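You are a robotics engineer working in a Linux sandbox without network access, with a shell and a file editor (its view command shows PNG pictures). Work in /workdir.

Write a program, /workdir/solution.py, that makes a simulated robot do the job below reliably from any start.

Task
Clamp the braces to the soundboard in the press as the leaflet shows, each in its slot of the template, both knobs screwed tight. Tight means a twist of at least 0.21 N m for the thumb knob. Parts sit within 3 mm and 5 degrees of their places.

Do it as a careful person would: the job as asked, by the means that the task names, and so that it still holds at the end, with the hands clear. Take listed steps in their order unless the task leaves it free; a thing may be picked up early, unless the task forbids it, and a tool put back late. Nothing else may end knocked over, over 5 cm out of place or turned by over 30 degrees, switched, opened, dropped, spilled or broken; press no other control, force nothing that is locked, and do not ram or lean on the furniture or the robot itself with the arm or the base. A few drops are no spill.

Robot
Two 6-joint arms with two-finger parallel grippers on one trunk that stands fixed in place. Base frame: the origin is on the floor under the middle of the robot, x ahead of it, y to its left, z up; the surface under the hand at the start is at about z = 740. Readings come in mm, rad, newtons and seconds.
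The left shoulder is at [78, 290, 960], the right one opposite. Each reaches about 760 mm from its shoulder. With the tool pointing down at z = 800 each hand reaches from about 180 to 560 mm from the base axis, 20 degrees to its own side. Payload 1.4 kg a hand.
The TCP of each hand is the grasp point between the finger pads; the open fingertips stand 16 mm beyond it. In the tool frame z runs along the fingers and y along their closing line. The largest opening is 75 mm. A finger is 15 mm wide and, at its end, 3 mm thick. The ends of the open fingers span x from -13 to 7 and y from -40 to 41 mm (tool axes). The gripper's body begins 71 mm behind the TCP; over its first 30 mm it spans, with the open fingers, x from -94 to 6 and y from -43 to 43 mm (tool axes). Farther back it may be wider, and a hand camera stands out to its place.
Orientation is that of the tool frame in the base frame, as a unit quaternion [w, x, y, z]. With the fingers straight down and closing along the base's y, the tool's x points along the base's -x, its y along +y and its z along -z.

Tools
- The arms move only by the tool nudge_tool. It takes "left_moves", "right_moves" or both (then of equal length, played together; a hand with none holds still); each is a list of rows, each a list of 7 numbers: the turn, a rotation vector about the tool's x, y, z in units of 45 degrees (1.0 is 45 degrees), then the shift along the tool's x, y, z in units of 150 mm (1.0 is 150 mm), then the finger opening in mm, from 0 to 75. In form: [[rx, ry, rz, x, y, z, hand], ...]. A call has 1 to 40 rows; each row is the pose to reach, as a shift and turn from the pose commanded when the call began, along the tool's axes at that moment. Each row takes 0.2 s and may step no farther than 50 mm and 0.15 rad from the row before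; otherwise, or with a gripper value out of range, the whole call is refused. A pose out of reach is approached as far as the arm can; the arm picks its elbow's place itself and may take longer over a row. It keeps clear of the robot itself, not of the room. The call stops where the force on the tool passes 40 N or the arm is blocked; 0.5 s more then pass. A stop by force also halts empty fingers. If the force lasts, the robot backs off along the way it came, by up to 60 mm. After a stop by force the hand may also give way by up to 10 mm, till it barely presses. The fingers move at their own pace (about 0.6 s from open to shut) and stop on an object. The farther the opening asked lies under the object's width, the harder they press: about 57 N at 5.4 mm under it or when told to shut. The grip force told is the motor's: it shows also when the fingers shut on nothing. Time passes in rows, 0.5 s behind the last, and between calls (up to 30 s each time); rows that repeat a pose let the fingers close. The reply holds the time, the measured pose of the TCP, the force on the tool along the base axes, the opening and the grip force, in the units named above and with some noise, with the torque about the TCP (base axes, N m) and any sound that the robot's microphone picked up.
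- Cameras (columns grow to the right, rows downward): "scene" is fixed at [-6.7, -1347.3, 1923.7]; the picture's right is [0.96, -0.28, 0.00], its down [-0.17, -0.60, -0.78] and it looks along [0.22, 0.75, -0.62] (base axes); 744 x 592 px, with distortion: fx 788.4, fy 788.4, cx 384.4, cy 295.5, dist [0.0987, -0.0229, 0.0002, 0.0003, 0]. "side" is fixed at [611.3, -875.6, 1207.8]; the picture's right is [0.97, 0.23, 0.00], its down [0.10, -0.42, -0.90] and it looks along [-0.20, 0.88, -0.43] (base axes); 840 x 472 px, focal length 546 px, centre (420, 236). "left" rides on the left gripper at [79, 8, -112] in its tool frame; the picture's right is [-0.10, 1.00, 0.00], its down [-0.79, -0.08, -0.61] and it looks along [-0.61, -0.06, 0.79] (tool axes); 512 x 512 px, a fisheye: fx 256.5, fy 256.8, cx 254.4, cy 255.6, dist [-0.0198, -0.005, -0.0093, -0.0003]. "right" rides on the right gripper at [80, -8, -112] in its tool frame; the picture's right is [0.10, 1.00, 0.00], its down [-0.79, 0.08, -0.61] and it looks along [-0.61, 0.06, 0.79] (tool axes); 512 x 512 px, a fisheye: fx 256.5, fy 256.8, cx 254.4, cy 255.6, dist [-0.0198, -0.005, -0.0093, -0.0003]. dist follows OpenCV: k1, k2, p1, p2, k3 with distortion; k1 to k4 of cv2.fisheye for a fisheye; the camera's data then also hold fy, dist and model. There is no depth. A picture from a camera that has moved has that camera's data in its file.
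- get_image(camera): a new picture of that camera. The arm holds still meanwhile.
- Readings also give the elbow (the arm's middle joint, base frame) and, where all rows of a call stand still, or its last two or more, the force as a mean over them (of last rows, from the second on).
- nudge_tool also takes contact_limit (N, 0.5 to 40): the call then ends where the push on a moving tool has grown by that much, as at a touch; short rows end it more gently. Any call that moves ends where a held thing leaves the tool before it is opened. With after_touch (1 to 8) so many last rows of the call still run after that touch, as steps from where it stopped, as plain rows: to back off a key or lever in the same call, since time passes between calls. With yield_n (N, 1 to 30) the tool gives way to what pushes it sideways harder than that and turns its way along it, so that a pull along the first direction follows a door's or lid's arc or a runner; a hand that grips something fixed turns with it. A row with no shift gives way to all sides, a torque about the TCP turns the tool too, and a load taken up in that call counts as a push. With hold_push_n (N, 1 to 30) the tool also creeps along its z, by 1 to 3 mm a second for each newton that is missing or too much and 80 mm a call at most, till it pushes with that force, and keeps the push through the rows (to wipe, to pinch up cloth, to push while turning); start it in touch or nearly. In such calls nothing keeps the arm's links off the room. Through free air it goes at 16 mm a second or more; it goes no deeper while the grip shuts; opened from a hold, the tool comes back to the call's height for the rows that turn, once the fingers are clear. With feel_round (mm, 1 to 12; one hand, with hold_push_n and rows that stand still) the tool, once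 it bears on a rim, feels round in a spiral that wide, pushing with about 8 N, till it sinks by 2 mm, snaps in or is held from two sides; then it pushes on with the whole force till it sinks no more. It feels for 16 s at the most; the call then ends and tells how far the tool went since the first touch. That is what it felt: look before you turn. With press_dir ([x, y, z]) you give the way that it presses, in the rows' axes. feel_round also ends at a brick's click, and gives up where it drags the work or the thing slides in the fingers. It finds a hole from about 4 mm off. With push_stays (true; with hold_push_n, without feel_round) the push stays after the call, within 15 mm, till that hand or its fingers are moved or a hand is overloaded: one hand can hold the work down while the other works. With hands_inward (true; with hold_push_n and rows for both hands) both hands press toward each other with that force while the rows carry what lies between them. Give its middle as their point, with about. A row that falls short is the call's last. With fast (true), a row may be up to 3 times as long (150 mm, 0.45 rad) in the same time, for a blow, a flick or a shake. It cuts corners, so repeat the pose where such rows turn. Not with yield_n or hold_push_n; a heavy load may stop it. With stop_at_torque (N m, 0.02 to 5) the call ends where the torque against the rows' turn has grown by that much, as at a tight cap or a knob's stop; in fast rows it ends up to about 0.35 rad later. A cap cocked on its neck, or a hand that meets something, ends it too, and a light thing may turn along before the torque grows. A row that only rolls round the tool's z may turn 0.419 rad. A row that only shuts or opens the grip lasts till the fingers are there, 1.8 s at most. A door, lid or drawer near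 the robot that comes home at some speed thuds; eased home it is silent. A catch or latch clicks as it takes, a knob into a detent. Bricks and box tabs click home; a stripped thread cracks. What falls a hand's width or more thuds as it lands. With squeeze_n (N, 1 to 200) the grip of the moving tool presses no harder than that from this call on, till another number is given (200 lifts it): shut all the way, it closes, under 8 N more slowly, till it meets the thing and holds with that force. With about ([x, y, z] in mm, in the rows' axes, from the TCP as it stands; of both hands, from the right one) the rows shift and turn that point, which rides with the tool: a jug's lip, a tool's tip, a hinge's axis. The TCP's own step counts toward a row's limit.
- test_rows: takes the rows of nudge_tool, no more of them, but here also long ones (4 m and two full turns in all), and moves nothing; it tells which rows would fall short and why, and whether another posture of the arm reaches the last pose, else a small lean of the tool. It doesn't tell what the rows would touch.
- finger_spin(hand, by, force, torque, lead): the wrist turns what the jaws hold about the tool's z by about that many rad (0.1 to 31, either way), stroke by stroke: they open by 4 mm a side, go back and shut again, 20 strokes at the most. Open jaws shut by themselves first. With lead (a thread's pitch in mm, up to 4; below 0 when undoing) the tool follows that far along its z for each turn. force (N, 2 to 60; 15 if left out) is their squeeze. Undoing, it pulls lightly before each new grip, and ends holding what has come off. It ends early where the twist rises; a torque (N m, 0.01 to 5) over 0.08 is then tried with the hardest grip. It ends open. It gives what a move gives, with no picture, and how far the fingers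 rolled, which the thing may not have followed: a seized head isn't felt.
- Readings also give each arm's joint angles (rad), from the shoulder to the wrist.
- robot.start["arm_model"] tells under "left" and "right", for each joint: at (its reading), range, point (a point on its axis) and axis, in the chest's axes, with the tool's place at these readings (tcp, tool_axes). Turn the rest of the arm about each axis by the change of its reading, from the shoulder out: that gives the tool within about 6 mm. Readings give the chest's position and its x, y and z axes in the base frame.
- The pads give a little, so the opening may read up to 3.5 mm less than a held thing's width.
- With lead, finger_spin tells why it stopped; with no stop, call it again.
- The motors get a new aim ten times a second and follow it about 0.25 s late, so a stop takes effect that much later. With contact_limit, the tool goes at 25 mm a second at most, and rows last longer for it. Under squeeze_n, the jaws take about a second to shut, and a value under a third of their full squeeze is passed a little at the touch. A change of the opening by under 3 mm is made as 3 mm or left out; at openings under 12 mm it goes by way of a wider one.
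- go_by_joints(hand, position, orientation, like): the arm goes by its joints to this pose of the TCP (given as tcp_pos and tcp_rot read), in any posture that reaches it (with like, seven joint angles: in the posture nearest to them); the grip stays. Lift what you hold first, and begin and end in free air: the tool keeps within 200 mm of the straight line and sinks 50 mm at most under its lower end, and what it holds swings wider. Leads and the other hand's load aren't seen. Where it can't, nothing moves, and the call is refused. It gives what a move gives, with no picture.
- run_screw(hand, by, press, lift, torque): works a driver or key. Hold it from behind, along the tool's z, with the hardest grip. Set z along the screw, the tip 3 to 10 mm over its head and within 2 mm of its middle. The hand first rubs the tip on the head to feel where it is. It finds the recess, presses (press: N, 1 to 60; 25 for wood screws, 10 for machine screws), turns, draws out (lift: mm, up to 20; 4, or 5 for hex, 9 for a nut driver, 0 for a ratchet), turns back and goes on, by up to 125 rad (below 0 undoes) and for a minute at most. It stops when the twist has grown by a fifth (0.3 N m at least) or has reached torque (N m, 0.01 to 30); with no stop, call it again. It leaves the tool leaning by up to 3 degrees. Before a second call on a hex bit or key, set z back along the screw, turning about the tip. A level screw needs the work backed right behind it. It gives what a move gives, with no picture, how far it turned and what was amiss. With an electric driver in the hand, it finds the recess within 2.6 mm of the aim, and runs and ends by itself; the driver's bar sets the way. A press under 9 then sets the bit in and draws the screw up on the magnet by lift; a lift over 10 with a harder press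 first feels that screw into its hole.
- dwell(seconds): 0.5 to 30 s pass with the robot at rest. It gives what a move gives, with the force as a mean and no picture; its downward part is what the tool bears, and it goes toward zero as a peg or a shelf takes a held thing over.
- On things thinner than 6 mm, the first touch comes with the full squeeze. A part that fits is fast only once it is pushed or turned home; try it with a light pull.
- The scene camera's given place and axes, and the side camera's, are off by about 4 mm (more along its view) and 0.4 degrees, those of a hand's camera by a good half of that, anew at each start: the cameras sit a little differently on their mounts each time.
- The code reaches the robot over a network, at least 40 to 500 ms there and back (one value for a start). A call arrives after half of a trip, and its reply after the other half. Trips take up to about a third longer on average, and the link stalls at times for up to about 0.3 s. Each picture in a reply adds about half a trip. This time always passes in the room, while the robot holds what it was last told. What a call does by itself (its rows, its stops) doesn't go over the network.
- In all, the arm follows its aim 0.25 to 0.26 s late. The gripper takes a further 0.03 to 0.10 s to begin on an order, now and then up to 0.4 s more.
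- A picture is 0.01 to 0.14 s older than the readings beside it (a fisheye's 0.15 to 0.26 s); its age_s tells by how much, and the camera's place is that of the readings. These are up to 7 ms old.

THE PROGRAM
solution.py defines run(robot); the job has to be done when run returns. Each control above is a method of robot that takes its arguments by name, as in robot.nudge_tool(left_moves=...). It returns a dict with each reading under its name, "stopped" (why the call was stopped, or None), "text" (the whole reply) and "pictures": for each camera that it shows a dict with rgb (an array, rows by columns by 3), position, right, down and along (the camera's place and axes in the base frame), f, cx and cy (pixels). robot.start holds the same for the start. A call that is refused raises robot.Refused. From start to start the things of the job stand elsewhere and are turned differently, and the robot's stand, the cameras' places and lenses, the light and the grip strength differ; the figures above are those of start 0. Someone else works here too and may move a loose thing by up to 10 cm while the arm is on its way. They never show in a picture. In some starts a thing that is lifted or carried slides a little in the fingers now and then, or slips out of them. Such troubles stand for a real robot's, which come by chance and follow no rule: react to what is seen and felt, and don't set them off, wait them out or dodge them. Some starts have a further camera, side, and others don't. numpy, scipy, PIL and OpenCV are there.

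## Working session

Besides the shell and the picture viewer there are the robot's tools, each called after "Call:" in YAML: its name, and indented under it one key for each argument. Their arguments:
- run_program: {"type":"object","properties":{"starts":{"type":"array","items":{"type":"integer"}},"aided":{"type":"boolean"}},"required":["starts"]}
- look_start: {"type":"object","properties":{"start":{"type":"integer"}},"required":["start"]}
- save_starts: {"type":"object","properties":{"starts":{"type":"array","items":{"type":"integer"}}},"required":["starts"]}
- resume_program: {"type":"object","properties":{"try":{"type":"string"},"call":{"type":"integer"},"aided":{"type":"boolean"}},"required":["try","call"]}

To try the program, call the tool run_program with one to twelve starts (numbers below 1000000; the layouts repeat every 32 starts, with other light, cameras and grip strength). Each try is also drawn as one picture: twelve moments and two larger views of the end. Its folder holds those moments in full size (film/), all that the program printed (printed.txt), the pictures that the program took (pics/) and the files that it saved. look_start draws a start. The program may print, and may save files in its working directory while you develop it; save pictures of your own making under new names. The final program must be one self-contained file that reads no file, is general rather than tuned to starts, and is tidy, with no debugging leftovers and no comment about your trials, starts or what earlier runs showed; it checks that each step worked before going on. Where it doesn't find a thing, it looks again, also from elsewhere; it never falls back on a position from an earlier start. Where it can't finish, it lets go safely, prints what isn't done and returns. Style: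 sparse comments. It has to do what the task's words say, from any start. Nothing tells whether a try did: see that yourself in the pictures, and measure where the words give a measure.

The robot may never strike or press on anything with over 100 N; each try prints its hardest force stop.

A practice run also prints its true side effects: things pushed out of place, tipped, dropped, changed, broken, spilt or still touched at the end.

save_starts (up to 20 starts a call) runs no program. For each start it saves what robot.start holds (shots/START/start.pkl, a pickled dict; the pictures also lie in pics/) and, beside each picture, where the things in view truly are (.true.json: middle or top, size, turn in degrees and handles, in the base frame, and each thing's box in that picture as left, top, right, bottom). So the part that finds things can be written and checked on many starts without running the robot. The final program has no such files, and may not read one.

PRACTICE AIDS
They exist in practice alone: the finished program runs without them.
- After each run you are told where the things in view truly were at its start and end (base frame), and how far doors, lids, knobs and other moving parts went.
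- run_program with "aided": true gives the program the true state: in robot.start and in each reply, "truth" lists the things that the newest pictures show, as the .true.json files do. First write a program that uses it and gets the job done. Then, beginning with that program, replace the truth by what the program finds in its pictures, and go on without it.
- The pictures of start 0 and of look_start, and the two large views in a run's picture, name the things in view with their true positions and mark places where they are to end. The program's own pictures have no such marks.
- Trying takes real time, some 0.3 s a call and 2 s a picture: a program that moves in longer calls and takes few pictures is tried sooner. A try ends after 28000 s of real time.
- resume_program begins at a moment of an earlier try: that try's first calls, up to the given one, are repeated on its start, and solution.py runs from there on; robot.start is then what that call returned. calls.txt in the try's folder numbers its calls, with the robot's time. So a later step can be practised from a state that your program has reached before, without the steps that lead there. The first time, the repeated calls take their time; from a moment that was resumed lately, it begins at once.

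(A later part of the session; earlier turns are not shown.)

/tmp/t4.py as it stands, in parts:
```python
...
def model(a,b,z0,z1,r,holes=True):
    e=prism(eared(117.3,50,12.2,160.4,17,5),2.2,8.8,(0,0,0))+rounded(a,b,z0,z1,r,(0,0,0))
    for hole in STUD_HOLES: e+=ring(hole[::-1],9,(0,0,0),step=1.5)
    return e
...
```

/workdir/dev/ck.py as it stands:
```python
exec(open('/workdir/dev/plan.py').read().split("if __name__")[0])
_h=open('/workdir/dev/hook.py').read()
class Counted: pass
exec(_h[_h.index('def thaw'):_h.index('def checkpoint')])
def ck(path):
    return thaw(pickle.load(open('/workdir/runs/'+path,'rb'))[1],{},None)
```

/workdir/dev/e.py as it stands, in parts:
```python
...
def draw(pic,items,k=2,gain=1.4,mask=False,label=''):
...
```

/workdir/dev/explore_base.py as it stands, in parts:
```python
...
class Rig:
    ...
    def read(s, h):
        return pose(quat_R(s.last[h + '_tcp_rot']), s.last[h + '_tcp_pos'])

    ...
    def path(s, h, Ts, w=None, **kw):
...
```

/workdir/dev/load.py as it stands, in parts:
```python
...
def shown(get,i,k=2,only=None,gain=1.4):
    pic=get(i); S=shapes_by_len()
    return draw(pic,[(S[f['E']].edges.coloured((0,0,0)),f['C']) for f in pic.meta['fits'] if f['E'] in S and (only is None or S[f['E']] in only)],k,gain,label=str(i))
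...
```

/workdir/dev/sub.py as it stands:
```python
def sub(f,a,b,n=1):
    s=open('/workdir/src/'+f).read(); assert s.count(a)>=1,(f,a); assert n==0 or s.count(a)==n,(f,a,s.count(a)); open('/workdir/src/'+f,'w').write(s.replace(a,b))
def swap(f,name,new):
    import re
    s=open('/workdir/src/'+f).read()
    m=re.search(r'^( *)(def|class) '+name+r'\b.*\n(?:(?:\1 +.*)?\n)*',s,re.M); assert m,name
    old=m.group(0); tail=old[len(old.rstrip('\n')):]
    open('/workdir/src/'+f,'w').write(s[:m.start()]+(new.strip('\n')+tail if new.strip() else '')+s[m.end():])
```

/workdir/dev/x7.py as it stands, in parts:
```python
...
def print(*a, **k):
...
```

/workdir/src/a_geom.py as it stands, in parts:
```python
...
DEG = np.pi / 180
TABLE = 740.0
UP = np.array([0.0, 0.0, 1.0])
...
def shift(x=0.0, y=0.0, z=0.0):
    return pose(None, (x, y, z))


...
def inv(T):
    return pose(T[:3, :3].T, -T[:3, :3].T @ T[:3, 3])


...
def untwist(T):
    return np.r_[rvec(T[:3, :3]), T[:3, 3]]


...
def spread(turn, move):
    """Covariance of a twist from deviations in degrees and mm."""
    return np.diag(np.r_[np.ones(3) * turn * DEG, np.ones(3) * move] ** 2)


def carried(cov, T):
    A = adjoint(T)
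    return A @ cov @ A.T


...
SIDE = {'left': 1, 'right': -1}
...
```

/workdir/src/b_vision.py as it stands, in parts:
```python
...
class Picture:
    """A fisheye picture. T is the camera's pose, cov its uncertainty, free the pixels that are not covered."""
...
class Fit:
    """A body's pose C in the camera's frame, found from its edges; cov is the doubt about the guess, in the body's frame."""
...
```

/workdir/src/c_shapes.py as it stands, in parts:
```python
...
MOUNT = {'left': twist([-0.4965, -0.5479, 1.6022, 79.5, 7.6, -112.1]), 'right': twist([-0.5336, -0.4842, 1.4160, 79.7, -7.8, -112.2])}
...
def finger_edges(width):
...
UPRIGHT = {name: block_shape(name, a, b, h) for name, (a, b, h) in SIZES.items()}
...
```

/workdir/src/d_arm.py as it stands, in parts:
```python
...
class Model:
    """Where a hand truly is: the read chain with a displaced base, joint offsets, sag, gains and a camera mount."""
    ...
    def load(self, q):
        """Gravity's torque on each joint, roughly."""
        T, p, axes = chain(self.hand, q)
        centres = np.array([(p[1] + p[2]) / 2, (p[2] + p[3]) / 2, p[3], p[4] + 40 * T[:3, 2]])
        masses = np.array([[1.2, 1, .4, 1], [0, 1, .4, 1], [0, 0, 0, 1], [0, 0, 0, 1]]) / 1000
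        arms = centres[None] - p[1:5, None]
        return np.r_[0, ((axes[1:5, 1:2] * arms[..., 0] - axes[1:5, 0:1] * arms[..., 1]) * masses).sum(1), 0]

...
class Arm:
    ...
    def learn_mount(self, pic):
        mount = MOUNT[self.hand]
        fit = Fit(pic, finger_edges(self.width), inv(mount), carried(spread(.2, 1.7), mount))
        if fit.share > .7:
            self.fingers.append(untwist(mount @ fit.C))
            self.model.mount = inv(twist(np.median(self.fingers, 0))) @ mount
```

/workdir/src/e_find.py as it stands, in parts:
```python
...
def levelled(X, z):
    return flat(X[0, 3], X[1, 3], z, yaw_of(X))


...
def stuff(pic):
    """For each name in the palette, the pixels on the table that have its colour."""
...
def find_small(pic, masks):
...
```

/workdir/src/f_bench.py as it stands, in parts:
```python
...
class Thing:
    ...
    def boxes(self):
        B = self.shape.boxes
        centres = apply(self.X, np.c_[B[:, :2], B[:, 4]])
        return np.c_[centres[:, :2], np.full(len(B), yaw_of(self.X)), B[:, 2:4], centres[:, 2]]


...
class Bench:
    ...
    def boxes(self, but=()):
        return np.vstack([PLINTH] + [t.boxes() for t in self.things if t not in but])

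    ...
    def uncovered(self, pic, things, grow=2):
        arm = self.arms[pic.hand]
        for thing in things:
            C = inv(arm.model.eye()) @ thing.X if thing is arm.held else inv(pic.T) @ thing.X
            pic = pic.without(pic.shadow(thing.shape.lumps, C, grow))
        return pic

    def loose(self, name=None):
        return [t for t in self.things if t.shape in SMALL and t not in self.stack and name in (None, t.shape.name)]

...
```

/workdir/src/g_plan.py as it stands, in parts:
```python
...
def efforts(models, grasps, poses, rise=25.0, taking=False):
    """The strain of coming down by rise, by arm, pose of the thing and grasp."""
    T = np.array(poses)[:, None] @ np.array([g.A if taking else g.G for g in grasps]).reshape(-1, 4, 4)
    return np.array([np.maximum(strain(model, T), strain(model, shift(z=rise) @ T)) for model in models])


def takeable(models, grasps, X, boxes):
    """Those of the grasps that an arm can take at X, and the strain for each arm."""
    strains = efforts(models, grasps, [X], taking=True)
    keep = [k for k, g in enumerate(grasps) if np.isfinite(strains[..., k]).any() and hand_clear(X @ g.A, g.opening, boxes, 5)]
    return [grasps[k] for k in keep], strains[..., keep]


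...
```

```bash
cd /workdir; cat > dev/t296b.py <<'EOF'
exec(open('/workdir/dev/st.py').read())
R,get=load('056_start296')
b=ck('056_start296/ck_6.pkl')
for h in SIDE: print(h,(b.arms[h].model.par/Model.DOUBT).round(1), untwist(inv(MOUNT[h])@b.arms[h].model.mount))
print(open('/workdir/runs/056_start296/log.txt').read()[:2500])
out=[]
for i in (126,127,131):
    pic=get(i); f=pic.meta['fits'][-1]; S=UPRIGHT['cross brace']
    print(i,[(x['E'],round(x['share'],2)) for x in pic.meta['fits']][-3:], (pic.T@f['C'])[:3,3], np.linalg.norm(f['C'][:3,3]))
    if i>126:
        for dz in (-10,-5,0,5,10):
            X=pic.T@f['C']; ray=X[:3,3]-pic.T[:3,3]; X=shift(*ray*dz/ray[2])@X
            g=Fit(pic,S.edges,inv(pic.T)@X,spread(1,4)); print('   ',dz,(pic.T@g.C)[:3,3].round(1),round(g.share,2),g.good)
        out.append(shown(get,i,1))
cv2.imwrite('/tmp/a.png',np.hstack(out))
EOF
python dev/t296b.py
```

```text
left [ 0.6 -0.5  0.4  0.1 -0.3 -1.   0.1 -0.1  2.5 -0.1  0.6  0.  -0.   0.7  0.4  0.   0.1 -0.3 -0.6 -0.6  0.1 -1.2  1.7  0.3  1.3  0.5  1.1] [-0.   -0.    0.   -1.1  -1.95  2.42]
right [-0.2 -0.2 -0.2 -0.1  0.3 -1.4  1.  -1.4  2.6 -0.6 -1.5 -0.4 -0.6  0.3  0.  -0.2 -0.1 -0.7 -0.2 -0.  -0.2 -0.4 -0.3  1.2 -2.2  1.5  3.1] [0. 0. 0. 0. 0. 0.]
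[56s c36 p11] done finding the press real 37
[77s c46 p14] done finding the plates real 49
[98s c56 p16] took @515,329 lean 0 soundboard left tilt 15 [36.11 36.92 -3.27] span 30.6 width 31.3 calls 9
[109s c63 p16] put [  0.     0.     0.38 428.11 287.81 764.  ]
[126s c73 p18] took @510,342 lean 0 soundboard left tilt 30 [91.96 16.73 -2.27] span 52.0 width 50.7 calls 10
[135s c78 p19]    mend 3 [-0.47 -0.74  0.09 -0.01  0.    0.  ]
[143s c84 p20]    mend 5 [ 0.27 -0.56 -0.05 -0.21  0.14  0.  ]
[145s c86 p21]    mend 1 [-0.35  0.08 -0.09 -0.24  0.    0.  ]
[145s c87 p22]    keys [-0.33 -0.39  5.7  -0.33  0.    5.95] shares [0.97, 0.97, 0.44, 0.31, 0.89]
[147s c89 p23]    keys [ 0.61  1.31 -6.69  0.61  1.34 -8.68] shares [0.97, 0.97, 0.97, 0.49, 0.91]
[150s c91 p24]    keys [-0.97 -0.35 25.16 -0.97 -0.34 25.12] shares [0.89, 0.89, 0.89, 0.53, 0.86]
[158s c93 p25]    keys [-0.78 -0.37 25.14 -0.78 -0.45 25.23] shares [0.9, 0.92, 0.92, 0.45, 0.86]
[165s c95 p26]    keys [-0.89 -0.34 25.26 -0.89 -0.44 25.05] shares [0.92, 0.93, 0.93, 0.94, 0.83]
[173s c97 p27]    keys [-0.76 -0.32 25.33 -0.76  0.03 25.34] shares [0.93, 0.93, 0.93, 0.51, 0.85]
[181s c99 p28]    keys [-0.24  1.06 20.16  0.03  0.05  8.2 ] shares [0.87, 0.97, 0.87, 0.97, 0.86]
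[191s c105 p29] proud soundboard 0.9 [0.89, 0.92, 0.35, 0.35, 0.24] []
[191s c105 p29] done the soundboard real 132
[209s c114 p31] took @464,-248 lean 0 template right tilt 40 [-25.    32.7    2.75] span 55.8 width 54.0 calls 8
[226s c123 p32]    mend 7 [ 0.13  0.52  0.35 -0.13  0.41  0.  ]
[230s c126 p33]    mend 2 [-0.42  0.4   0.3  -0.25  0.26  0.  ]
[230s c127 p34]    mend 0 [-0.4   0.52  0.25 -0.27  0.3   0.  ]
[230s c128 p35]    keys [ 0.97 -1.08  4.62  0.99 -1.86  7.99] shares [0.95, 0.95, 0.26, 0.31, 0.27, 1.0, 1.0, 1.0]
[233s c130 p36]    keys [ 0.45  0.98  0.24  0.46 -0.19 -1.56] shares [0.96, 0.96, 0.96, 0.27, 0.24, 0.24, 1.0, 1.0]
[241s c132 p36]    rub False [ 0.5  0.4 -0.7]: [ 5.1 -2.9 -0.3] [-0.4 -3.1 -0.1]
[241s c133 p37]    keys [-0.49 -1.37  0.32 -0.48 -3.66 -1.4 ] shares [0.95, 0.95, 0.95, 0.37, 0.0, 0.22, 1.0, 1.0]
[256s c142 p38]    mend 7 [-0.14 -0.24 -0.37  0.27 -0.25  0.  ]
[256s c143 p39]    keys [-0.02 -0.27  2.76 -0.01  0.68  0.44] shares [0.94, 0.94, 0.27, 0.31, 0.0, 1.0, 1.0, 1.0]
[258s c145 p40]    keys [-0.34  0.46  0.54 -0.33  1.05 -1.61] shares [0.95, 0.95, 0.95, 0.36, 0.0, 0.24, 0.96, 0.96]
[267s c147 p40]    rub False [-0.3  0.8 -0.5]: [ 4.8 -1.8  0.2] [-3.4 -1.  -1.1]
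[267s c148 p41]    keys
126 [(170, 0.89), (212, 0.51), (212, 0.84)] [ 636.12 -333.61  739.98] 348.8545218369805
127 [(206, 1.0)] [ 424.43 -499.73  739.99] 205.80160263039832
    -10 [ 427.4 -499.3  737.3] 1.0 86
    -5 [ 426.5 -499.5  738.2] 1.0 86
    0 [ 425.7 -499.6  738.8] 1.0 86
    5 [ 424.9 -499.7  739.6] 1.0 86
    10 [ 423.9 -499.9  740.4] 1.0 86
131 [(206, 1.0)] [ 424.5  -499.7   740.34] 203.94117747296232
    -10 [ 427.5 -499.3  737.7] 1.0 86
    -5 [ 426.8 -499.4  738.3] 1.0 86
    0 [ 426.2 -499.5  738.9] 1.0 86
    5 [ 425.5 -499.6  739.5] 1.0 86
    10 [ 424.1 -499.8  740.6] 1.0 86
```

```bash
cd /workdir; cat > dev/tmount.py <<'EOF'
exec(open('/workdir/dev/st.py').read())
nE=len(finger_edges(75).P)
for d in sorted(sum([glob.glob(f'/workdir/runs/{r}_start*') for r in sys.argv[1:]],[])):
    if not os.path.exists(d+'/rec.pkl'): continue
    R=pickle.load(open(d+'/rec.pkl','rb')); s=d.split('/')[-1]
    for h in SIDE:
        F=[f for p in R['pics'] if p['hand']==h for f in p['fits'] if f['E']==nE]
        last=[p for p in R['pics'] if p['hand']==h][-1]
        x=untwist(inv(MOUNT[h])@last['mount']); e=untwist(inv(last['mount'])@last['eye'])
        print(s,h[0],len(F),np.round([f['share'] for f in F[:7]],2),(x[:3]/DEG).round(1),x[3:].round(1),'eye',(e[:3]/DEG).round(1),e[3:].round(1))
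EOF
python dev/tmount.py 056 052 049 | cut -c1-150
```

```text
049_start192 l 0 [] [-0.1 -0.   0. ] [-1.1  0.1  6.7] eye [-0.1  0.1  0.1] [-0.1 -0.2  0.1]
049_start192 r 3 [0.87 0.87 0.89] [0.  0.2 0.1] [ 3.7 -2.3 -1.3] eye [-0.2  0.1  0.1] [-0.2  0.  -0.3]
049_start196 l 1 [0.93] [0. 0. 0.] [ 0.8  0.2 -0.8] eye [-0.1  0.1  0.1] [-0.  -0.  -0.1]
049_start196 r 2 [0.96 0.85] [-0.1 -0.  -0. ] [-0.5  1.2  1.4] eye [-0.2 -0.   0. ] [-0.2  0.2 -0.1]
049_start216 l 0 [] [ 0. -0. -0.] [-0.6 -0.8 -3.7] eye [-0.1 -0.   0. ] [-0.   0.1 -0.3]
049_start216 r 3 [0.91 0.96 0.91] [0.1 0.  0. ] [0.4 0.8 1. ] eye [0.1 0.  0.1] [-0.2  0.4  0.2]
049_start217 l 0 [] [-0.1  0.1 -0. ] [2.3 2.  2.9] eye [-0.2  0.1  0.1] [-0.1  0.   0. ]
049_start217 r 0 [] [-0.1  0.   0.1] [-0.5  0.2 -1.1] eye [-0.2  0.1  0. ] [ 0.1  0.  -0.1]
049_start226 l 0 [] [ 0.  -0.1 -0.1] [-1.2 -1.9 -1.6] eye [-0.1 -0.1 -0.1] [ 0.1  0.1 -0. ]
049_start226 r 3 [0.96 0.91 0.87] [-0.  -0.1 -0.1] [-0.7  2.2  0.4] eye [-0.  -0.  -0.1] [0.1 0.3 0. ]
049_start227 l 0 [] [-0.1  0.  -0. ] [ 0.8 -0.6  5. ] eye [-0.   0.2  0.1] [ 0.2  0.  -0.4]
049_start227 r 4 [0.91 0.74 0.87 0.96] [-0.   0.   0.1] [ 0.3  0.5 -0.1] eye [-0.1  0.  -0. ] [ 0.2 -0.1 -0.2]
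049_start230 l 0 [] [-0.   0.1  0. ] [ 1.4  1.  -1.9] eye [-0.1  0.1  0.1] [-0.1  0.3  0.2]
049_start230 r 3 [0.94 0.91 0.89] [ 0. -0. -0.] [-0.7 -1.2  1.8] eye [-0.1  0.  -0. ] [-0.   0.3  0.1]
049_start231 l 0 [] [-0.   0.1 -0.2] [ 3.   1.9 -1.9] eye [-0.1 -0.  -0. ] [ 0.2  0.1 -0. ]
049_start231 r 3 [0.93 0.98 0.94] [0.  0.1 0.1] [ 1.5 -2.7  2.3] eye [-0.2  0.1  0.1] [0.1 0.1 0.1]
049_start233 l 0 [] [-0.1  0.  -0.2] [ 1.5  0.1 -0.7] eye [-0.   0.   0.1] [-0.2 -0.1  0.1]
049_start233 r 3 [0.93 0.91 0.89] [-0.   0.1  0.1] [ 1.3 -0.5 -0.1] eye [-0.4  0.2  0.2] [-0.2  0.1 -0. ]
049_start234 l 0 [] [0. 0. 0.] [ 0.4 -0.3 -2.3] eye [0.  0.1 0.1] [-0.   0.1  0. ]
049_start234 r 3 [0.89 0.91 0.87] [ 0.1  0.  -0. ] [-0.4 -2.  -2.4] eye [-0.1 -0.   0. ] [-0.2  0.1  0. ]
049_start236 l 0 [] [0.  0.1 0.1] [ 1.1 -1.3 -2.2] eye [-0.1  0.1  0. ] [ 0.1 -0.6 -0.5]
049_start236 r 3 [0.91 0.98 0.91] [-0.   0.1  0.1] [0.2 0.9 0.4] eye [-0.1  0.1  0.1] [-0.1  0.1 -0.2]
049_start238 l 0 [] [0.  0.1 0. ] [ 1.7 -0.1 -3.6] eye [-0.   0.1  0.1] [-0.   0.4  0.2]
049_start238 r 3 [0.93 0.93 0.89] [0.  0.1 0.1] [0.4 0.8 3.7] eye [0.1 0.  0.1] [-0.1  0.5  0.1]
052_start271 l 0 [] [-0.  0.  0.] [-0.1  0.2  1.7] eye [-0.1  0.1 -0. ] [0.2 0.4 0.2]
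052_start271 r 3 [0.96 0.96 0.89] [-0.   0.1  0. ] [ 2.4  0.  -2.5] eye [-0.1  0.1  0. ] [ 0.1  0.1 -0.1]
052_start272 l 0 [] [-0.1 -0.  -0. ] [-1.6  2.2 -1.8] eye [-0.  0.  0.] [ 0.  -0.  -0.1]
052_start272 r 3 [1.   0.91 0.91] [-0.1 -0.   0. ] [-0.4  2.7  4.9] eye [-0.1 -0.   0. ] [-0.1  0.2 -0. ]
052_start275 l 0 [] [-0.   0.   0.1] [-0.8 -1.7 -1.8] eye [-0.2  0.1  0.1] [-0.2  0.  -0.1]
052_start275 r 3 [0.91 0.96 0.94] [0. 0. 0.] [0.5 0.7 1.8] eye [-0.  0.  0.] [0.  0.4 0. ]
052_start277 l 0 [] [ 0.  0. -0.] [1.4 1.3 2.4] eye [ 0.  0. -0.] [0.1 0.4 0.1]
052_start277 r 3 [0.94 0.94 0.91] [-0.1 -0.  -0. ] [-0.2  2.4 -0.8] eye [-0.1  0.   0. ] [ 0.   0.2 -0.1]
052_start278 l 0 [] [-0.   0.1 -0. ] [ 3.8 -0.4  1. ] eye [-0.1  0.   0.1] [-0.3  0.1  0.2]
052_start278 r 3 [0.93 0.91 0.91] [ 0.1 -0.1 -0.1] [-1.7 -1.8 -1.1] eye [-0.1 -0.1 -0. ] [-0.2  0.4 -0.1]
052_start279 l 0 [] [0.1 0.1 0. ] [ 1.6 -2.4 -1. ] eye [0.1 0.1 0.1] [-0.   0.  -0.3]
052_start279 r 3 [0.93 0.93 0.89] [-0.   0.   0.1] [-0.7 -0.7  2.1] eye [-0.2  0.   0. ] [-0.1 -0.3 -0. ]
052_start282 l 0 [] [-0.1  0.  -0. ] [ 0.5  0.4 -0.1] eye [-0.2  0.   0.1] [-0.1  0.3 -0.1]
052_start282 r 3 [0.93 0.98 1.  ] [0.  0.1 0.1] [ 1.1 -1.2 -3.2] eye [-0.1  0.1  0.1] [-0.1 -0.  -0.3]
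052_start283 l 0 [] [-0.  0. -0.] [ 0.3 -0.3  4.4] eye [-0.1  0.  -0. ] [ 0.2 -0.   0.1]
052_start283 r 3 [0.93 0.91 0.87] [-0. -0. -0.] [ 0.  -0.2 -3.9] eye [-0.2  0.1  0.1] [-0.1  0.6 -0. ]
052_start284 l 0 [] [ 0.  -0.1 -0.1] [-1.1 -2.1 -0.8] eye [-0.1 -0.1 -0.1] [ 0.1  0.2 -0.3]
052_start284 r 3 [0.91 0.96 0.93] [-0.   0.   0.1] [-1.2 -0.5  3.9] eye [-0.1  0.1  0.1] [0.1 0.1 0. ]
052_start285 l 2 [0.91 0.93] [-0.  0.  0.] [ 0.8  1.7 -1.3] eye [-0.1  0.1  0.1] [-0.2 -0.1  0.1]
052_start285 r 1 [0.87] [-0.1  0.1  0.1] [1.8 0.5 2.5] eye [-0.2  0.   0. ] [ 0.   0.  -0.1]
052_start286 l 0 [] [-0.   0.1  0.1] [ 0.3  0.2 -2.5] eye [-0.1  0.2  0.2] [-0.1 -0.  -0.2]
052_start286 r 0 [] [-0.1  0.1  0.1] [ 1.6  0.4 -1.6] eye [-0.2 -0.  -0. ] [-0.1  0.  -0.1]
052_start287 l 1 [0.94] [ 0. -0. -0.] [-0.3  0.2 -3.4] eye [-0. -0.  0.] [-0.2 -0.1 -0. ]
052_start287 r 2 [0.91 0.89] [-0.1 -0.  -0. ] [-0.3  2.3  2.5] eye [-0.2  0.   0. ] [0.1 0.3 0.1]
056_start289 l 0 [] [ 0.  0. -0.] [ 0.8 -1.7 -5.6] eye [-0.1  0.   0.1] [-0.2 -0.2  0.1]
056_start289 r 3 [0.96 0.93 0.91] [ 0.1 -0.1 -0.1] [-0.9 -3.8 -2.7] eye [-0.1 -0.1  0. ] [-0.2  0.2 -0.1]
056_start292 l 1 [0.94] [-0.  0. -0.] [1.1 0.1 2.2] eye [-0.1  0.1  0.1] [0.1 0.1 0.2]
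056_start292 r 2 [0.94 0.94] [-0.  0.  0.] [0.4 0.1 0.9] eye [-0.2  0.   0. ] [-0.1 -0.  -0.1]
056_start293 l 0 [] [0.1 0.1 0.2] [ 0.2 -2.9 -1.6] eye [-0.1  0.2  0.2] [-0.1  0.2  0.1]
056_start293 r 3 [0.93 0.94 0.91] [-0.   0.1  0.1] [ 0.7 -0.3  1.1] eye [-0.2  0.1  0.1] [-0.3  0.   0.2]
056_start296 l 0 [] [-0. -0.  0.] [-1.1 -1.9  2.4] eye [-0.2  0.3  0.1] [0.9 0.4 0.8]
056_start296 r 0 [] [0. 0. 0.] [0. 0. 0.] eye [-0.1 -0.1  0.2] [-1.5  1.   2.1]
056_start299 l 1 [0.96] [ 0.1 -0.1 -0. ] [-1.1 -1.7 -1. ] eye [-0.   0.1  0. ] [0.3 0.1 0.2]
056_start299 r 2 [0.98 0.93] [ 0. -0. -0.] [-0.   0.4 -5. ] eye [0.1 0.2 0.2] [-0.4 -0.1 -0.5]
056_start300 l 0 [] [-0.1 -0.  -0. ] [0.1 0.3 2.8] eye [-0.3  0.1  0. ] [-0.1 -0.5 -0.4]
056_start300 r 3 [0.85 0.98 0.93] [-0.   0.1 -0.1] [ 1.8  0.2 -1.3] eye [-0.1  0.   0. ] [-0.1  0.1 -0.1]
056_start301 l 0 [] [-0.1  0.1  0.1] [ 0.4 -0.3  3.4] eye [-0.2  0.1  0.1] [-0.1  0.   0.2]
056_start301 r 3 [0.93 0.89 0.89] [-0.   0.   0.1] [ 0.2 -1.2 -0.1] eye [-0.2  0.   0.1] [-0.2  0.  -0. ]
056_start305 l 0 [] [0.  0.1 0. ] [ 0.5  0.9 -0.2] eye [-0.   0.1  0.1] [-0.  -0.1 -0.1]
056_start305 r 3 [0.91 0.93 0.93] [-0.   0.   0.1] [-0.1 -0.8  1.1] eye [-0.1  0.   0.1] [-0.2  0.1 -0.1]
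056_start306 l 0 [] [-0.  0.  0.] [-0.4  0.1 -0.1] eye [-0.1  0.1  0.1] [-0.2  0.  -0. ]
056_start306 r 3 [0.92 0.94 0.93] [-0.  -0.1  0. ] [-3.2 -1.7 -4.1] eye [-0.2 -0.   0. ] [-0.1  0.  -0.1]
056_start308 l 0 [] [ 0.  -0.   0.1] [-1.7 -1.8 -0.4] eye [-0.1  0.1  0. ] [ 0.   0.4 -0. ]
056_start308 r 2 [0.98 0.93] [-0.1  0.   0.1] [-0.   0.6 -1. ] eye [-0.2  0.1  0. ] [ 0.   0.1 -0. ]
056_start312 l 0 [] [0.1 0.1 0.1] [ 1.1 -1.3 -2.2] eye [-0.1  0.1  0.2] [-0.3  0.3 -0.1]
056_start312 r 3 [0.8  0.93 0.91] [0.  0.  0.1] [-0.1 -2.9  1.2] eye [-0.1  0.1  0.1] [0.1 0.  0.1]
056_start313 l 0 [] [0.  0.1 0.1] [ 1.  -1.8 -0.1] eye [-0.1 -0.   0. ] [-0.   0.1  0.1]
056_start313 r 3 [0.98 0.96 1.  ] [0.  0.1 0.1] [ 1.2 -0.9  0.4] eye [-0.   0.1  0.1] [0.1 0.3 0.1]
```

```bash
cd /workdir; cat > dev/tm2.py <<'EOF'
exec(open('/workdir/dev/st.py').read())
run=sys.argv[1]
R,get=load(run)
files=[f for f in sorted(glob.glob(f'/workdir/runs/{run}/pics/*.png'),key=lambda f:int(os.path.basename(f).split('_')[0])) if not os.path.basename(f).startswith('000') and ('left' in f or 'right' in f)]
def raw(i):
    m=R['pics'][i]
    pic=Picture(dict(rgb=cv2.imread(files[i-len(R['pics'])])[...,::-1],f=m['f'][0],fy=m['f'][1],cx=m['c'][0],cy=m['c'][1],dist=m['k']),m.get('gains',1.0)); return pic
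out=[]
for i,m in enumerate(R['pics'][:16]):
    if m['width']>70:
        pic=raw(i); mount=MOUNT[m['hand']]; E=finger_edges(m['width'])
        fit=Fit(pic,E,inv(mount),carried(spread(.2,1.7),mount)); x=untwist(mount@fit.C)
        print(i,m['hand'],round(fit.share,2),fit.good,(x[:3]/DEG).round(2),x[3:].round(1),np.round(np.median(fit.strength),1))
        if i in (1,2,7,8): out.append(draw(pic,[(E,fit.C)],2,1.6,label=str(i))[200:800,:])
cv2.imwrite('/tmp/a.png',np.vstack([np.hstack(out[:2]),np.hstack(out[2:])]))
EOF
python dev/tm2.py 056_start296
```

```text
0 left 0.89 55 [ 0.02 -0.02 -0.04] [-0.2  1.1 -3.1] 28.8
1 left 0.94 58 [ 0.02  0.   -0.05] [-0.1  1.1 -3.1] 38.1
2 left 0.84 52 [-0.01  0.01 -0.01] [-0.2  1.1 -2.9] 38.0
3 left 0.97 60 [ 0.03  0.02 -0.06] [-0.2  1.1 -3.1] 38.9
4 left 0.97 60 [-0.02  0.   -0.02] [-0.1  1.2 -3.2] 54.2
5 left 0.94 58 [ 0.01  0.01 -0.05] [-0.1  1.1 -3.1] 24.9
6 right 0.37 23 [-0.02  0.05 -0.08] [ 1.5  2.3 -0.1] 10.0
7 right 0.39 24 [-0.09  0.06 -0.05] [ 1.6  2.5 -0.3] 24.6
8 right 0.42 26 [-0.06  0.05 -0.06] [ 1.5  2.4 -0.2] 14.4
9 right 0.39 24 [ 0.01  0.04 -0.1 ] [ 1.7  2.2 -0.5] 16.7
10 right 0.44 27 [-0.12  0.1  -0.03] [ 1.9  2.6 -0.7] 20.3
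11 right 0.48 30 [-0.14  0.1  -0.02] [ 1.8  2.6 -0.7] 17.5
12 right 0.42 26 [-0.11  0.08 -0.04] [ 1.7  2.6 -0.6] 22.1
13 left 0.92 57 [-0.    0.01 -0.04] [-0.2  1.1 -3.1] 20.2
14 right 0.39 24 [-0.07  0.07 -0.05] [ 1.6  2.5 -0.2] 9.9
```

View /tmp/a.png

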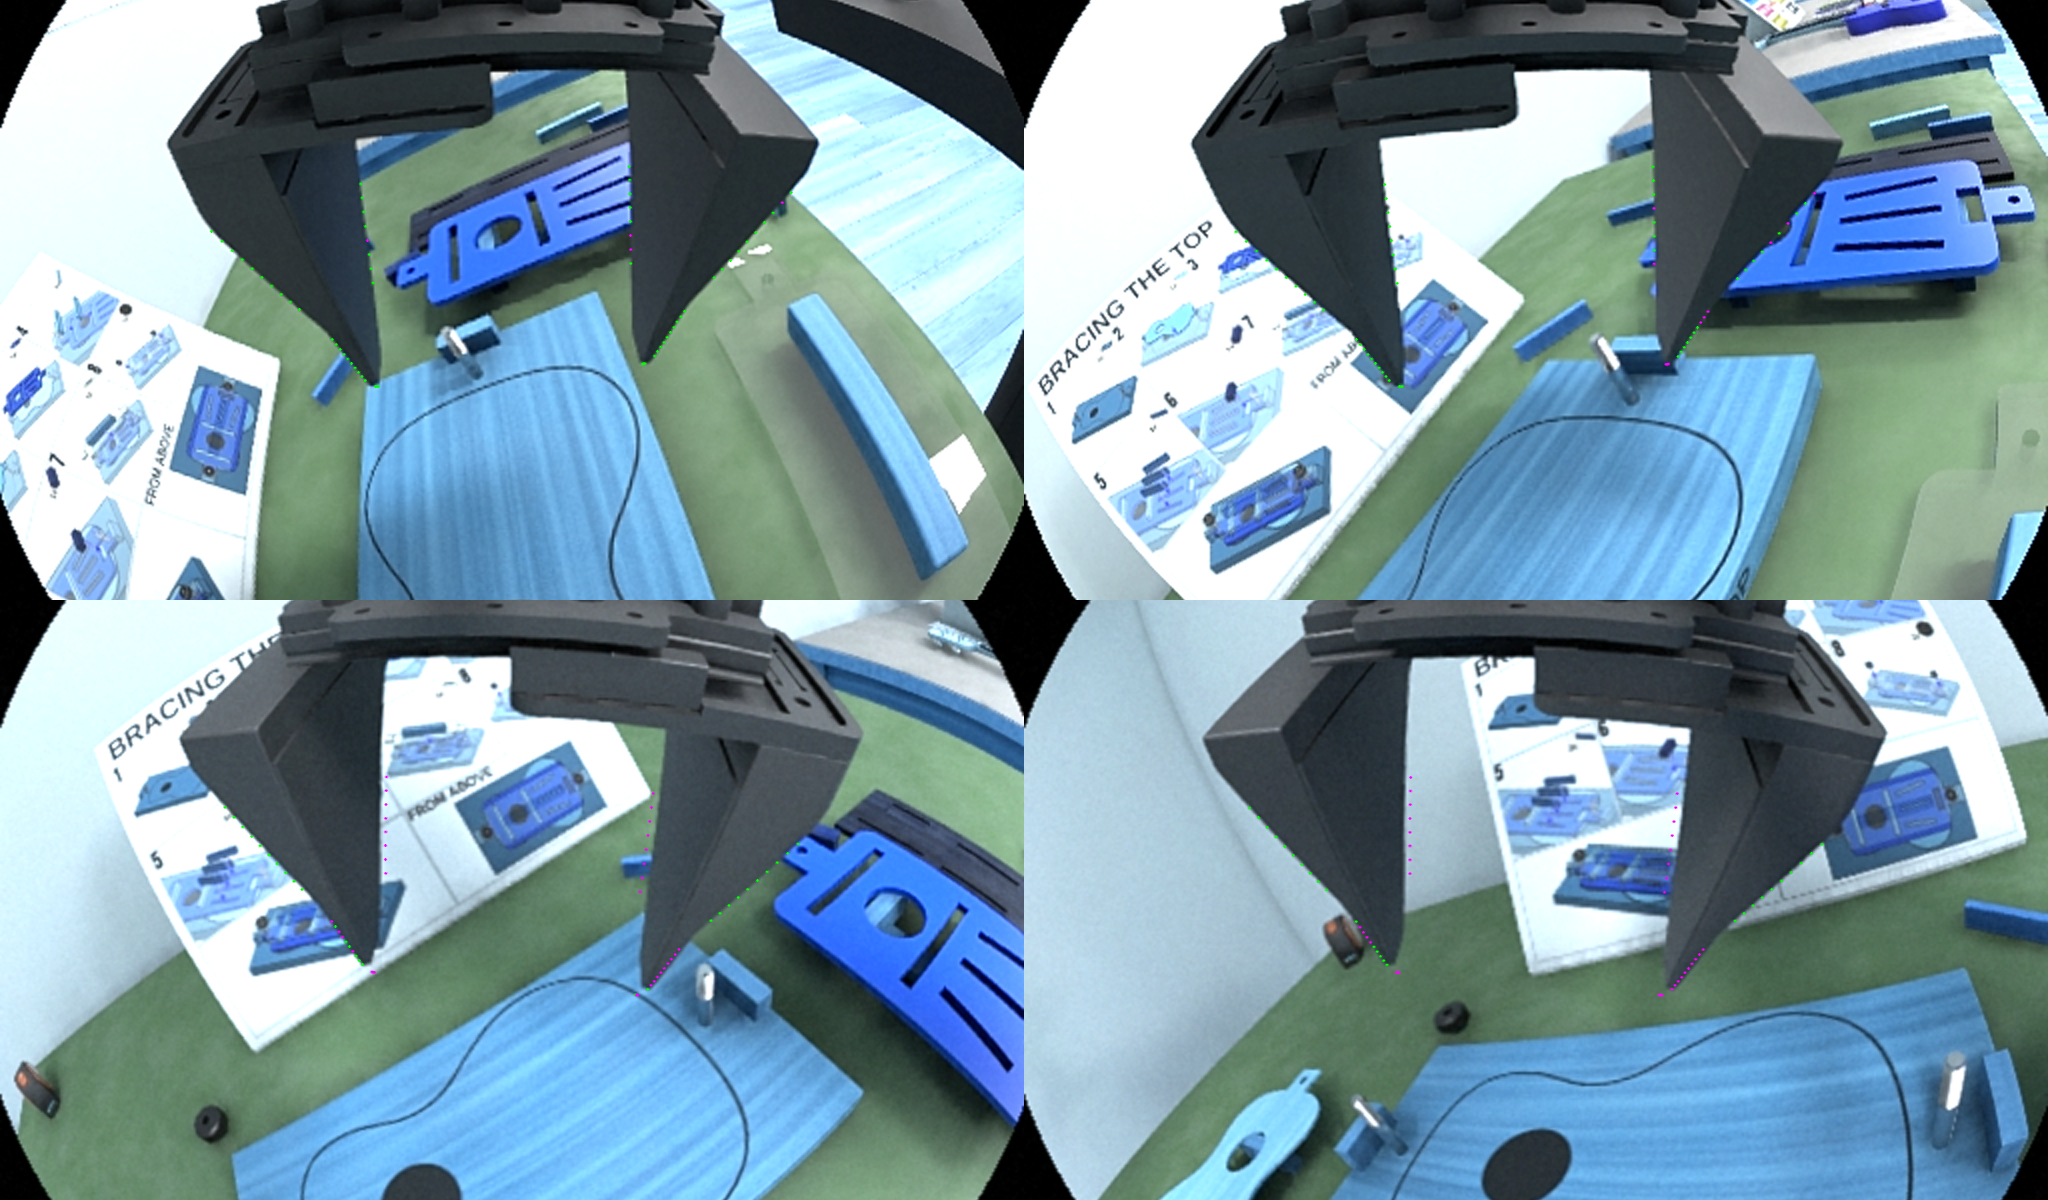

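```bash
cd /workdir; cat > /tmp/e.py <<'EOF'
exec(open('dev/sub.py').read())
sub('d_arm.py', """        fit = Fit(pic, finger_edges(self.width), inv(mount), carried(spread(.2, 1.7), mount))
""", """        starts = [shift(x, y, z) @ inv(self.model.mount) for z in (0, 5, -5, 10, -10) for x, y in ((0, 0), (4, 0), (-4, 0), (0, 4), (0, -4))]
        fits = [Fit(pic, finger_edges(self.width), C, carried(spread(.2, 1.7), mount)) for C in starts]
        fit = Fit(pic, finger_edges(self.width), shift(*untwist(max(fits, key=lambda f: f.share).C @ mount)[3:]) @ inv(mount), carried(spread(.2, 1.7), mount))
""")
EOF
cat > dev/tm3.py <<'EOF'
exec(open('/workdir/dev/st.py').read())
import time
def raws(run):
    R=pickle.load(open(f'/workdir/runs/{run}/rec.pkl','rb'))
    files=[f for f in sorted(glob.glob(f'/workdir/runs/{run}/pics/*.png'),key=lambda f:int(os.path.basename(f).split('_')[0])) if not os.path.basename(f).startswith('000') and ('left' in f or 'right' in f)]
    for i,m in enumerate(R['pics'][:14]):
        yield m,Picture(dict(rgb=cv2.imread(files[i-len(R['pics'])])[...,::-1],f=m['f'][0],fy=m['f'][1],cx=m['c'][0],cy=m['c'][1],dist=m['k']),m.get('gains',1.0))
for d in sorted(sum([glob.glob(f'/workdir/runs/{r}_start*') for r in sys.argv[1:]],[])):
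    run=d.split('/')[-1]; res={h:[] for h in SIDE}
    if len(glob.glob(d+'/pics/*.png'))<20: continue
    for m,pic in raws(run):
        mount=MOUNT[m['hand']]; E=finger_edges(m['width']); cov=carried(spread(.2,1.7),mount)
        one=Fit(pic,E,inv(mount),cov)
        t=time.time()
        fits=[Fit(pic,E,shift(z=z)@inv(mount),cov) for z in (0,4,-4,8,-8,12,-12)]
        best=max(fits,key=lambda f:f.share)
        again=Fit(pic,E,shift(*untwist(best.C@mount)[3:])@inv(mount),cov)
        res[m['hand']].append([one.share,best.share,again.share,*untwist(one.C@mount)[3:],*untwist(again.C@mount)[3:],*untwist(again.C@mount)[:3]/DEG])
    for h in SIDE:
        A=np.array(res[h]); M=np.median(A,0)
        print(run[4:],h[0],'share',A[:,:3].min(0).round(2),M[:3].round(2),'one',M[3:6].round(1),'new',M[6:9].round(1),'sd',A[:,6:9].std(0).round(2),M[9:].round(2))
EOF
python dev/tm3.py 056 052
```

```text
start271 l share [0.89 0.94 0.9 ] [0.94 0.95 0.95] one [ 0.  -0.2 -1.7] new [ 0.1 -0.1 -1.9] sd [0.02 0.05 0.1 ] [-0.01 -0.03 -0.03]
start271 r share [0.9  0.92 0.9 ] [0.94 0.95 0.92] one [-2.4 -0.   2.5] new [-2.7 -0.2  2.9] sd [0.02 0.05 0.09] [ 0.04 -0.05 -0.05]
start272 l share [0.87 0.89 0.89] [0.92 0.92 0.92] one [ 1.6 -2.2  1.8] new [ 1.8 -2.4  2.2] sd [0.03 0.03 0.08] [ 0.05 -0.01  0.04]
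start272 r share [0.85 0.87 0.87] [0.95 0.97 0.97] one [ 0.3 -2.8 -4.9] new [ 0.4 -2.7 -5.4] sd [0.04 0.1  0.17] [ 0.04 -0.01 -0.03]
start275 l share [0.82 0.82 0.82] [0.9  0.94 0.9 ] one [0.8 1.7 1.8] new [0.9 1.7 2. ] sd [0.02 0.06 0.19] [ 0.06 -0.03 -0.05]
start275 r share [0.87 0.9  0.87] [0.95 0.95 0.94] one [-0.5 -0.8 -1.8] new [-0.6 -0.7 -2. ] sd [0.04 0.09 0.18] [-0.04 -0.03 -0.05]
start277 l share [0.77 0.81 0.79] [0.95 0.95 0.92] one [-1.4 -1.3 -2.4] new [-1.5 -1.2 -2.8] sd [0.06 0.09 0.16] [-0.06 -0.    0.02]
start277 r share [0.68 0.73 0.69] [0.9  0.92 0.92] one [ 0.2 -2.4  0.8] new [ 0.2 -2.6  1.1] sd [0.06 0.09 0.31] [ 0.03 -0.    0.02]
start278 l share [0.81 0.82 0.82] [0.92 0.92 0.92] one [-3.7  0.4 -1. ] new [-4.1  0.4 -1.2] sd [0.02 0.07 0.17] [ 0.03 -0.03 -0.03]
start278 r share [0.9 0.9 0.9] [0.95 0.95 0.95] one [1.7 1.8 1.1] new [1.9 1.9 1.1] sd [0.02 0.04 0.08] [-0.05  0.05  0.1 ]
start279 l share [0.77 0.77 0.77] [0.95 0.95 0.95] one [-1.6  2.4  1. ] new [-1.8  2.5  1.1] sd [0.02 0.05 0.09] [-0.05 -0.05 -0.05]
start279 r share [0.9  0.92 0.9 ] [0.95 0.95 0.95] one [ 0.7  0.7 -2.1] new [ 0.8  0.8 -2.4] sd [0.02 0.03 0.12] [ 0.06 -0.04 -0.12]
start282 l share [0.82 0.82 0.82] [0.97 0.97 0.97] one [-0.5 -0.4  0.1] new [-0.5 -0.5  0.1] sd [0.02 0.04 0.11] [ 0.05 -0.02  0.04]
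start282 r share [0.84 0.85 0.85] [0.97 0.97 0.97] one [-1.1  1.3  3.2] new [-1.2  1.1  3.8] sd [0.03 0.05 0.08] [-0.   -0.05 -0.09]
start283 l share [0.85 0.85 0.85] [0.92 0.95 0.95] one [-0.3  0.3 -4.4] new [-0.4  0.5 -5. ] sd [0.02 0.06 0.19] [-0.02 -0.01 -0.03]
start283 r share [0.89 0.9  0.89] [0.94 0.94 0.94] one [-0.   0.2  3.9] new [-0.  -0.1  4.8] sd [0.03 0.05 0.18] [ 0.04 -0.02  0.01]
start284 l share [0.84 0.84 0.84] [0.95 0.95 0.95] one [1.1 2.1 0.8] new [1.1 2.2 0.8] sd [0.04 0.06 0.06] [0.   0.06 0.16]
start284 r share [0.89 0.92 0.94] [0.95 0.95 0.95] one [ 1.2  0.6 -3.9] new [ 1.4  0.8 -4.5] sd [0.02 0.04 0.11] [-0.   -0.06 -0.1 ]
start285 l share [0.85 0.85 0.85] [0.97 0.97 0.97] one [-0.8 -1.7  1.3] new [-0.8 -1.8  1.5] sd [0.04 0.06 0.19] [-0.   -0.03 -0.06]
start285 r share [0.92 0.92 0.92] [0.98 0.98 0.98] one [-1.8 -0.5 -2.5] new [-2.  -0.4 -2.8] sd [0.04 0.02 0.07] [ 0.1  -0.04 -0.08]
start286 l share [0.89 0.9  0.89] [0.95 0.97 0.95] one [-0.3 -0.2  2.5] new [-0.3 -0.4  3.1] sd [0.03 0.09 0.19] [-0.01 -0.07 -0.13]
start286 r share [0.85 0.87 0.85] [0.92 0.95 0.94] one [-1.6 -0.4  1.6] new [-1.7 -0.6  1.9] sd [0.04 0.06 0.14] [ 0.06 -0.06 -0.09]
start287 l share [0.85 0.85 0.85] [0.92 0.92 0.9 ] one [ 0.3 -0.2  3.4] new [ 0.4 -0.4  4. ] sd [0.02 0.05 0.06] [0.   0.02 0.05]
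start287 r share [0.87 0.87 0.87] [0.94 0.94 0.94] one [ 0.3 -2.3 -2.5] new [ 0.3 -2.2 -2.7] sd [0.04 0.07 0.23] [0.07 0.   0.03]
start289 l share [0.79 0.81 0.79] [0.92 0.94 0.92] one [-0.8  1.7  5.6] new [-0.8  1.5  6.5] sd [0.02 0.03 0.05] [-0.01  0.01  0.07]
start289 r share [0.29 0.89 0.89] [0.95 0.95 0.94] one [0.9 3.8 2.6] new [0.9 3.9 2.8] sd [0.04 0.03 0.09] [-0.    0.03  0.06]
start292 l share [0.84 0.85 0.84] [0.98 0.98 0.97] one [-1.1 -0.1 -2.2] new [-1.2 -0.  -2.4] sd [0.02 0.03 0.05] [ 0.03 -0.02  0.02]
start292 r share [0.94 0.94 0.92] [0.95 0.97 0.95] one [-0.4 -0.1 -0.9] new [-0.4 -0.1 -1. ] sd [0.05 0.06 0.13] [ 0.05 -0.02 -0.  ]
start293 l share [0.77 0.79 0.77] [0.97 0.97 0.97] one [-0.2  2.9  1.6] new [-0.2  3.   1.6] sd [0.02 0.07 0.18] [-0.   -0.09 -0.16]
start293 r share [0.9 0.9 0.9] [0.97 0.97 0.95] one [-0.7  0.3 -1.1] new [-0.7  0.4 -1.3] sd [0.01 0.03 0.09] [ 0.03 -0.06 -0.09]
start296 l share [0.84 0.84 0.82] [0.94 0.94 0.94] one [ 1.1  1.9 -2.4] new [ 1.2  2.2 -2.9] sd [0.02 0.04 0.11] [ 0.03 -0.02 -0.01]
start296 r share [0.37 0.92 0.92] [0.42 0.95 0.95] one [ 2.4 -0.7 -1.3] new [ 2.4  1.6 -8.4] sd [0.02 0.08 0.18] [-0.07 -0.03 -0.09]
start299 l share [0.9  0.92 0.92] [0.95 0.95 0.95] one [1.1 1.7 1. ] new [1.2 1.7 1.1] sd [0.04 0.05 0.11] [-0.05  0.03  0.06]
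start299 r share [0.76 0.94 0.94] [0.85 0.97 0.95] one [ 0.1 -0.4  5. ] new [ 0.  -1.1  7.1] sd [0.03 0.04 0.07] [-0.04 -0.07 -0.1 ]
start300 l share [0.85 0.85 0.85] [0.97 0.97 0.95] one [-0.1 -0.2 -2.8] new [-0.1 -0.1 -3.2] sd [0.03 0.03 0.11] [0.09 0.02 0.02]
start300 r share [0.85 0.85 0.85] [0.97 0.97 0.95] one [-1.8 -0.1  1.3] new [-2.  -0.2  1.5] sd [0.02 0.01 0.11] [ 0.02 -0.    0.07]
start301 l share [0.66 0.84 0.84] [0.94 0.95 0.94] one [-0.3  0.3 -3.4] new [-0.4  0.6 -4. ] sd [0.03 0.05 0.14] [ 0.07 -0.06 -0.11]
start301 r share [0.94 0.95 0.94] [0.95 0.97 0.95] one [-0.2  1.2  0.1] new [-0.2  1.3  0.1] sd [0.04 0.06 0.06] [ 0.03 -0.04 -0.09]
start305 l share [0.89 0.9  0.89] [0.95 0.97 0.95] one [-0.5 -1.   0.1] new [-0.5 -1.   0.2] sd [0.03 0.04 0.08] [-0.02 -0.03 -0.04]
start305 r share [0.87 0.87 0.87] [0.97 0.97 0.97] one [ 0.1  0.9 -1.1] new [ 0.2  1.  -1.4] sd [0.02 0.06 0.19] [ 0.03 -0.02 -0.04]
start306 l share [0.82 0.87 0.82] [0.94 0.94 0.94] one [ 0.4 -0.1  0.1] new [ 0.4 -0.1  0.2] sd [0.03 0.04 0.12] [ 0.01 -0.02 -0.03]
start306 r share [0.4  0.84 0.84] [0.95 0.97 0.95] one [3.1 1.7 3.9] new [3.4 1.6 4.5] sd [0.02 0.05 0.12] [ 0.04 -0.   -0.03]
start308 l share [0.73 0.73 0.73] [0.92 0.92 0.92] one [1.7 1.8 0.4] new [1.9 1.9 0.4] sd [0.06 0.09 0.16] [ 0.01 -0.01 -0.05]
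start308 r share [0.87 0.87 0.87] [0.95 0.95 0.94] one [-0.  -0.6  0.9] new [-0.  -0.6  1.2] sd [0.02 0.06 0.18] [ 0.05 -0.04 -0.09]
start312 l share [0.85 0.85 0.85] [0.89 0.89 0.92] one [-1.1  1.4  2.2] new [-1.2  1.4  2.4] sd [0.04 0.08 0.18] [-0.03 -0.07 -0.12]
start312 r share [0.9 0.9 0.9] [0.95 0.97 0.95] one [ 0.1  2.9 -1.2] new [ 0.2  3.1 -1.5] sd [0.02 0.03 0.1 ] [-0.01 -0.06 -0.08]
start313 l share [0.81 0.82 0.81] [0.92 0.94 0.94] one [-1.   1.8  0.1] new [-1.1  1.9  0. ] sd [0.05 0.06 0.13] [ 0.01 -0.02 -0.07]
start313 r share [0.92 0.92 0.92] [0.97 0.98 0.97] one [-1.2  0.9 -0.4] new [-1.3  1.1 -0.5] sd [0.03 0.05 0.13] [-0.03 -0.06 -0.1 ]
```

```bash
cd /workdir; cat > /tmp/e.py <<'EOF'
exec(open('dev/sub.py').read())
sub('d_arm.py', """        mount = MOUNT[self.hand]
        fit = Fit(pic, finger_edges(self.width), inv(mount), carried(spread(.2, 1.7), mount))
""", """        def displaced(by):
            return Fit(pic, finger_edges(self.width), shift(*by) @ inv(mount), carried(spread(.2, 1.7), mount))

        mount = MOUNT[self.hand]
        fit = max((displaced(UP * z) for z in (0, 4, -4, 8, -8, 12, -12)), key=lambda f: f.share)
        fit = displaced((fit.C @ mount)[:3, 3])
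""")
EOF
python /tmp/e.py; cat src/a_geom.py | sed -n 1,120p
```

```text
"""Clamps the braces to the soundboard in the press, guided by the two hand cameras."""
import contextlib
import itertools

import cv2
import numpy as np
from scipy.interpolate import CubicSpline
from scipy.spatial.transform import Rotation

DEG = np.pi / 180
TABLE = 740.0
UP = np.array([0.0, 0.0, 1.0])


class Trouble(Exception):
    """A step that did not work out."""


# Geometry

def unit(v):
    v = np.asarray(v, float)
    return v / np.linalg.norm(v, axis=-1, keepdims=True)


def rot(v):
    return cv2.Rodrigues(np.array(v, float))[0]


def rvec(R):
    return Rotation.from_matrix(R).as_rotvec()


def rx(a):
    c, s = np.cos(a), np.sin(a)
    return np.array([[1, 0, 0], [0, c, -s], [0, s, c]])


def ry(a):
    c, s = np.cos(a), np.sin(a)
    return np.array([[c, 0, s], [0, 1, 0], [-s, 0, c]])


def rz(a):
    c, s = np.cos(a), np.sin(a)
    return np.array([[c, -s, 0], [s, c, 0], [0, 0, 1]])


def pose(R=None, p=(0, 0, 0)):
    T = np.eye(4)
    if R is not None:
        T[:3, :3] = R
    T[:3, 3] = p
    return T


def shift(x=0.0, y=0.0, z=0.0):
    return pose(None, (x, y, z))


def flat(x=0.0, y=0.0, z=0.0, yaw=0.0):
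    return pose(rz(yaw), (x, y, z))


def yaw_of(T):
    return np.arctan2(T[1, 0], T[0, 0])


def tilt_of(T):
    return np.arccos(np.clip(T[2, 2], -1, 1))


def inv(T):
    return pose(T[:3, :3].T, -T[:3, :3].T @ T[:3, 3])


def apply(T, P):
    return np.asarray(P, float) @ T[:3, :3].T + T[:3, 3]


def twist(x):
    return pose(rot(x[:3]), x[3:6])


def untwist(T):
    return np.r_[rvec(T[:3, :3]), T[:3, 3]]


def adjoint(T):
    """Carries a twist from the frame T to the frame that T is given in."""
    R, p = T[:3, :3], T[:3, 3]
    A = np.zeros((6, 6))
    A[:3, :3] = A[3:, 3:] = R
    A[3:, :3] = np.array([[0, -p[2], p[1]], [p[2], 0, -p[0]], [-p[1], p[0], 0]]) @ R
    return A


def spread(turn, move):
    """Covariance of a twist from deviations in degrees and mm."""
    return np.diag(np.r_[np.ones(3) * turn * DEG, np.ones(3) * move] ** 2)


def carried(cov, T):
    A = adjoint(T)
    return A @ cov @ A.T


def apart(A, B):
    return float(np.linalg.norm(A[:2, 3] - B[:2, 3]))


def rect(a, b, x=0.0, y=0.0, turn=0.0):
    return np.array([[-a, -b], [a, -b], [a, b], [-a, b]]) / 2 @ rz(turn)[:2, :2].T + [x, y]


def circle(r, x=0.0, y=0.0, n=48):
    a = np.arange(n) * 2 * np.pi / n
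    return np.c_[x + r * np.cos(a), y + r * np.sin(a)]
```

```bash
cd /workdir; cat > dev/t308.py <<'EOF'
exec(open('/workdir/dev/st.py').read())
R,get=load('056_start308')
b=ck('056_start308/ck_9.pkl')
print([(t.shape.name,t.shape.top,t.X[:3,3].round()) for t in b.loose()])
cv2.imwrite('/tmp/a.png',np.hstack([shown(get,i,1) for i in (92,95,96)]))
f=R['pics'][92]['fits']
th=[t for t in b.loose('fan brace')][0]
for gs,name in ((th.shape.grasps,'grasps'),(th.shape.rough,'rough')):
    s=efforts(b.models,gs,[th.X],taking=True)
    print(name,len(gs),np.isfinite(s).any((0,1)).sum(),len(takeable(b.models,gs,th.X,b.boxes([th]))[0]))
for i in (92,):
    pic=get(i); masks=stuff(pic)
    pic=b.uncovered(pic,[t for t in b.things if t not in b.loose()],3)
    for fit in find_small(pic,masks):
        print(fit.shape.name,fit.shape.top,untwist(fit.X),fit.merit)
        t=Thing(fit.shape,fit.X)
        print(len(takeable(b.models,t.shape.grasps+t.shape.rough,t.X,b.boxes([th]))[0]),len(takeable(b.models,t.shape.grasps+t.shape.rough,levelled(t.X,TABLE),b.boxes([th]))[0]))
EOF
python dev/t308.py
```

```text
[('fan brace', 7, array([ 510., -466.,  741.])), ('tail block', 16, array([ 601., -456.,  742.])), ('knob', 17, array([277., 303., 740.])), ('knob', 17, array([582., 233., 739.]))]
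grasps 10 3 3
rough 216 100 100
tail block 16 [  -0.      0.      1.88  603.49 -452.1   741.25] 0.8864117211812582
110 110
fan brace 7 [   0.     -0.      2.9   513.95 -461.44  738.84] 0.862747899515407
0 101
```

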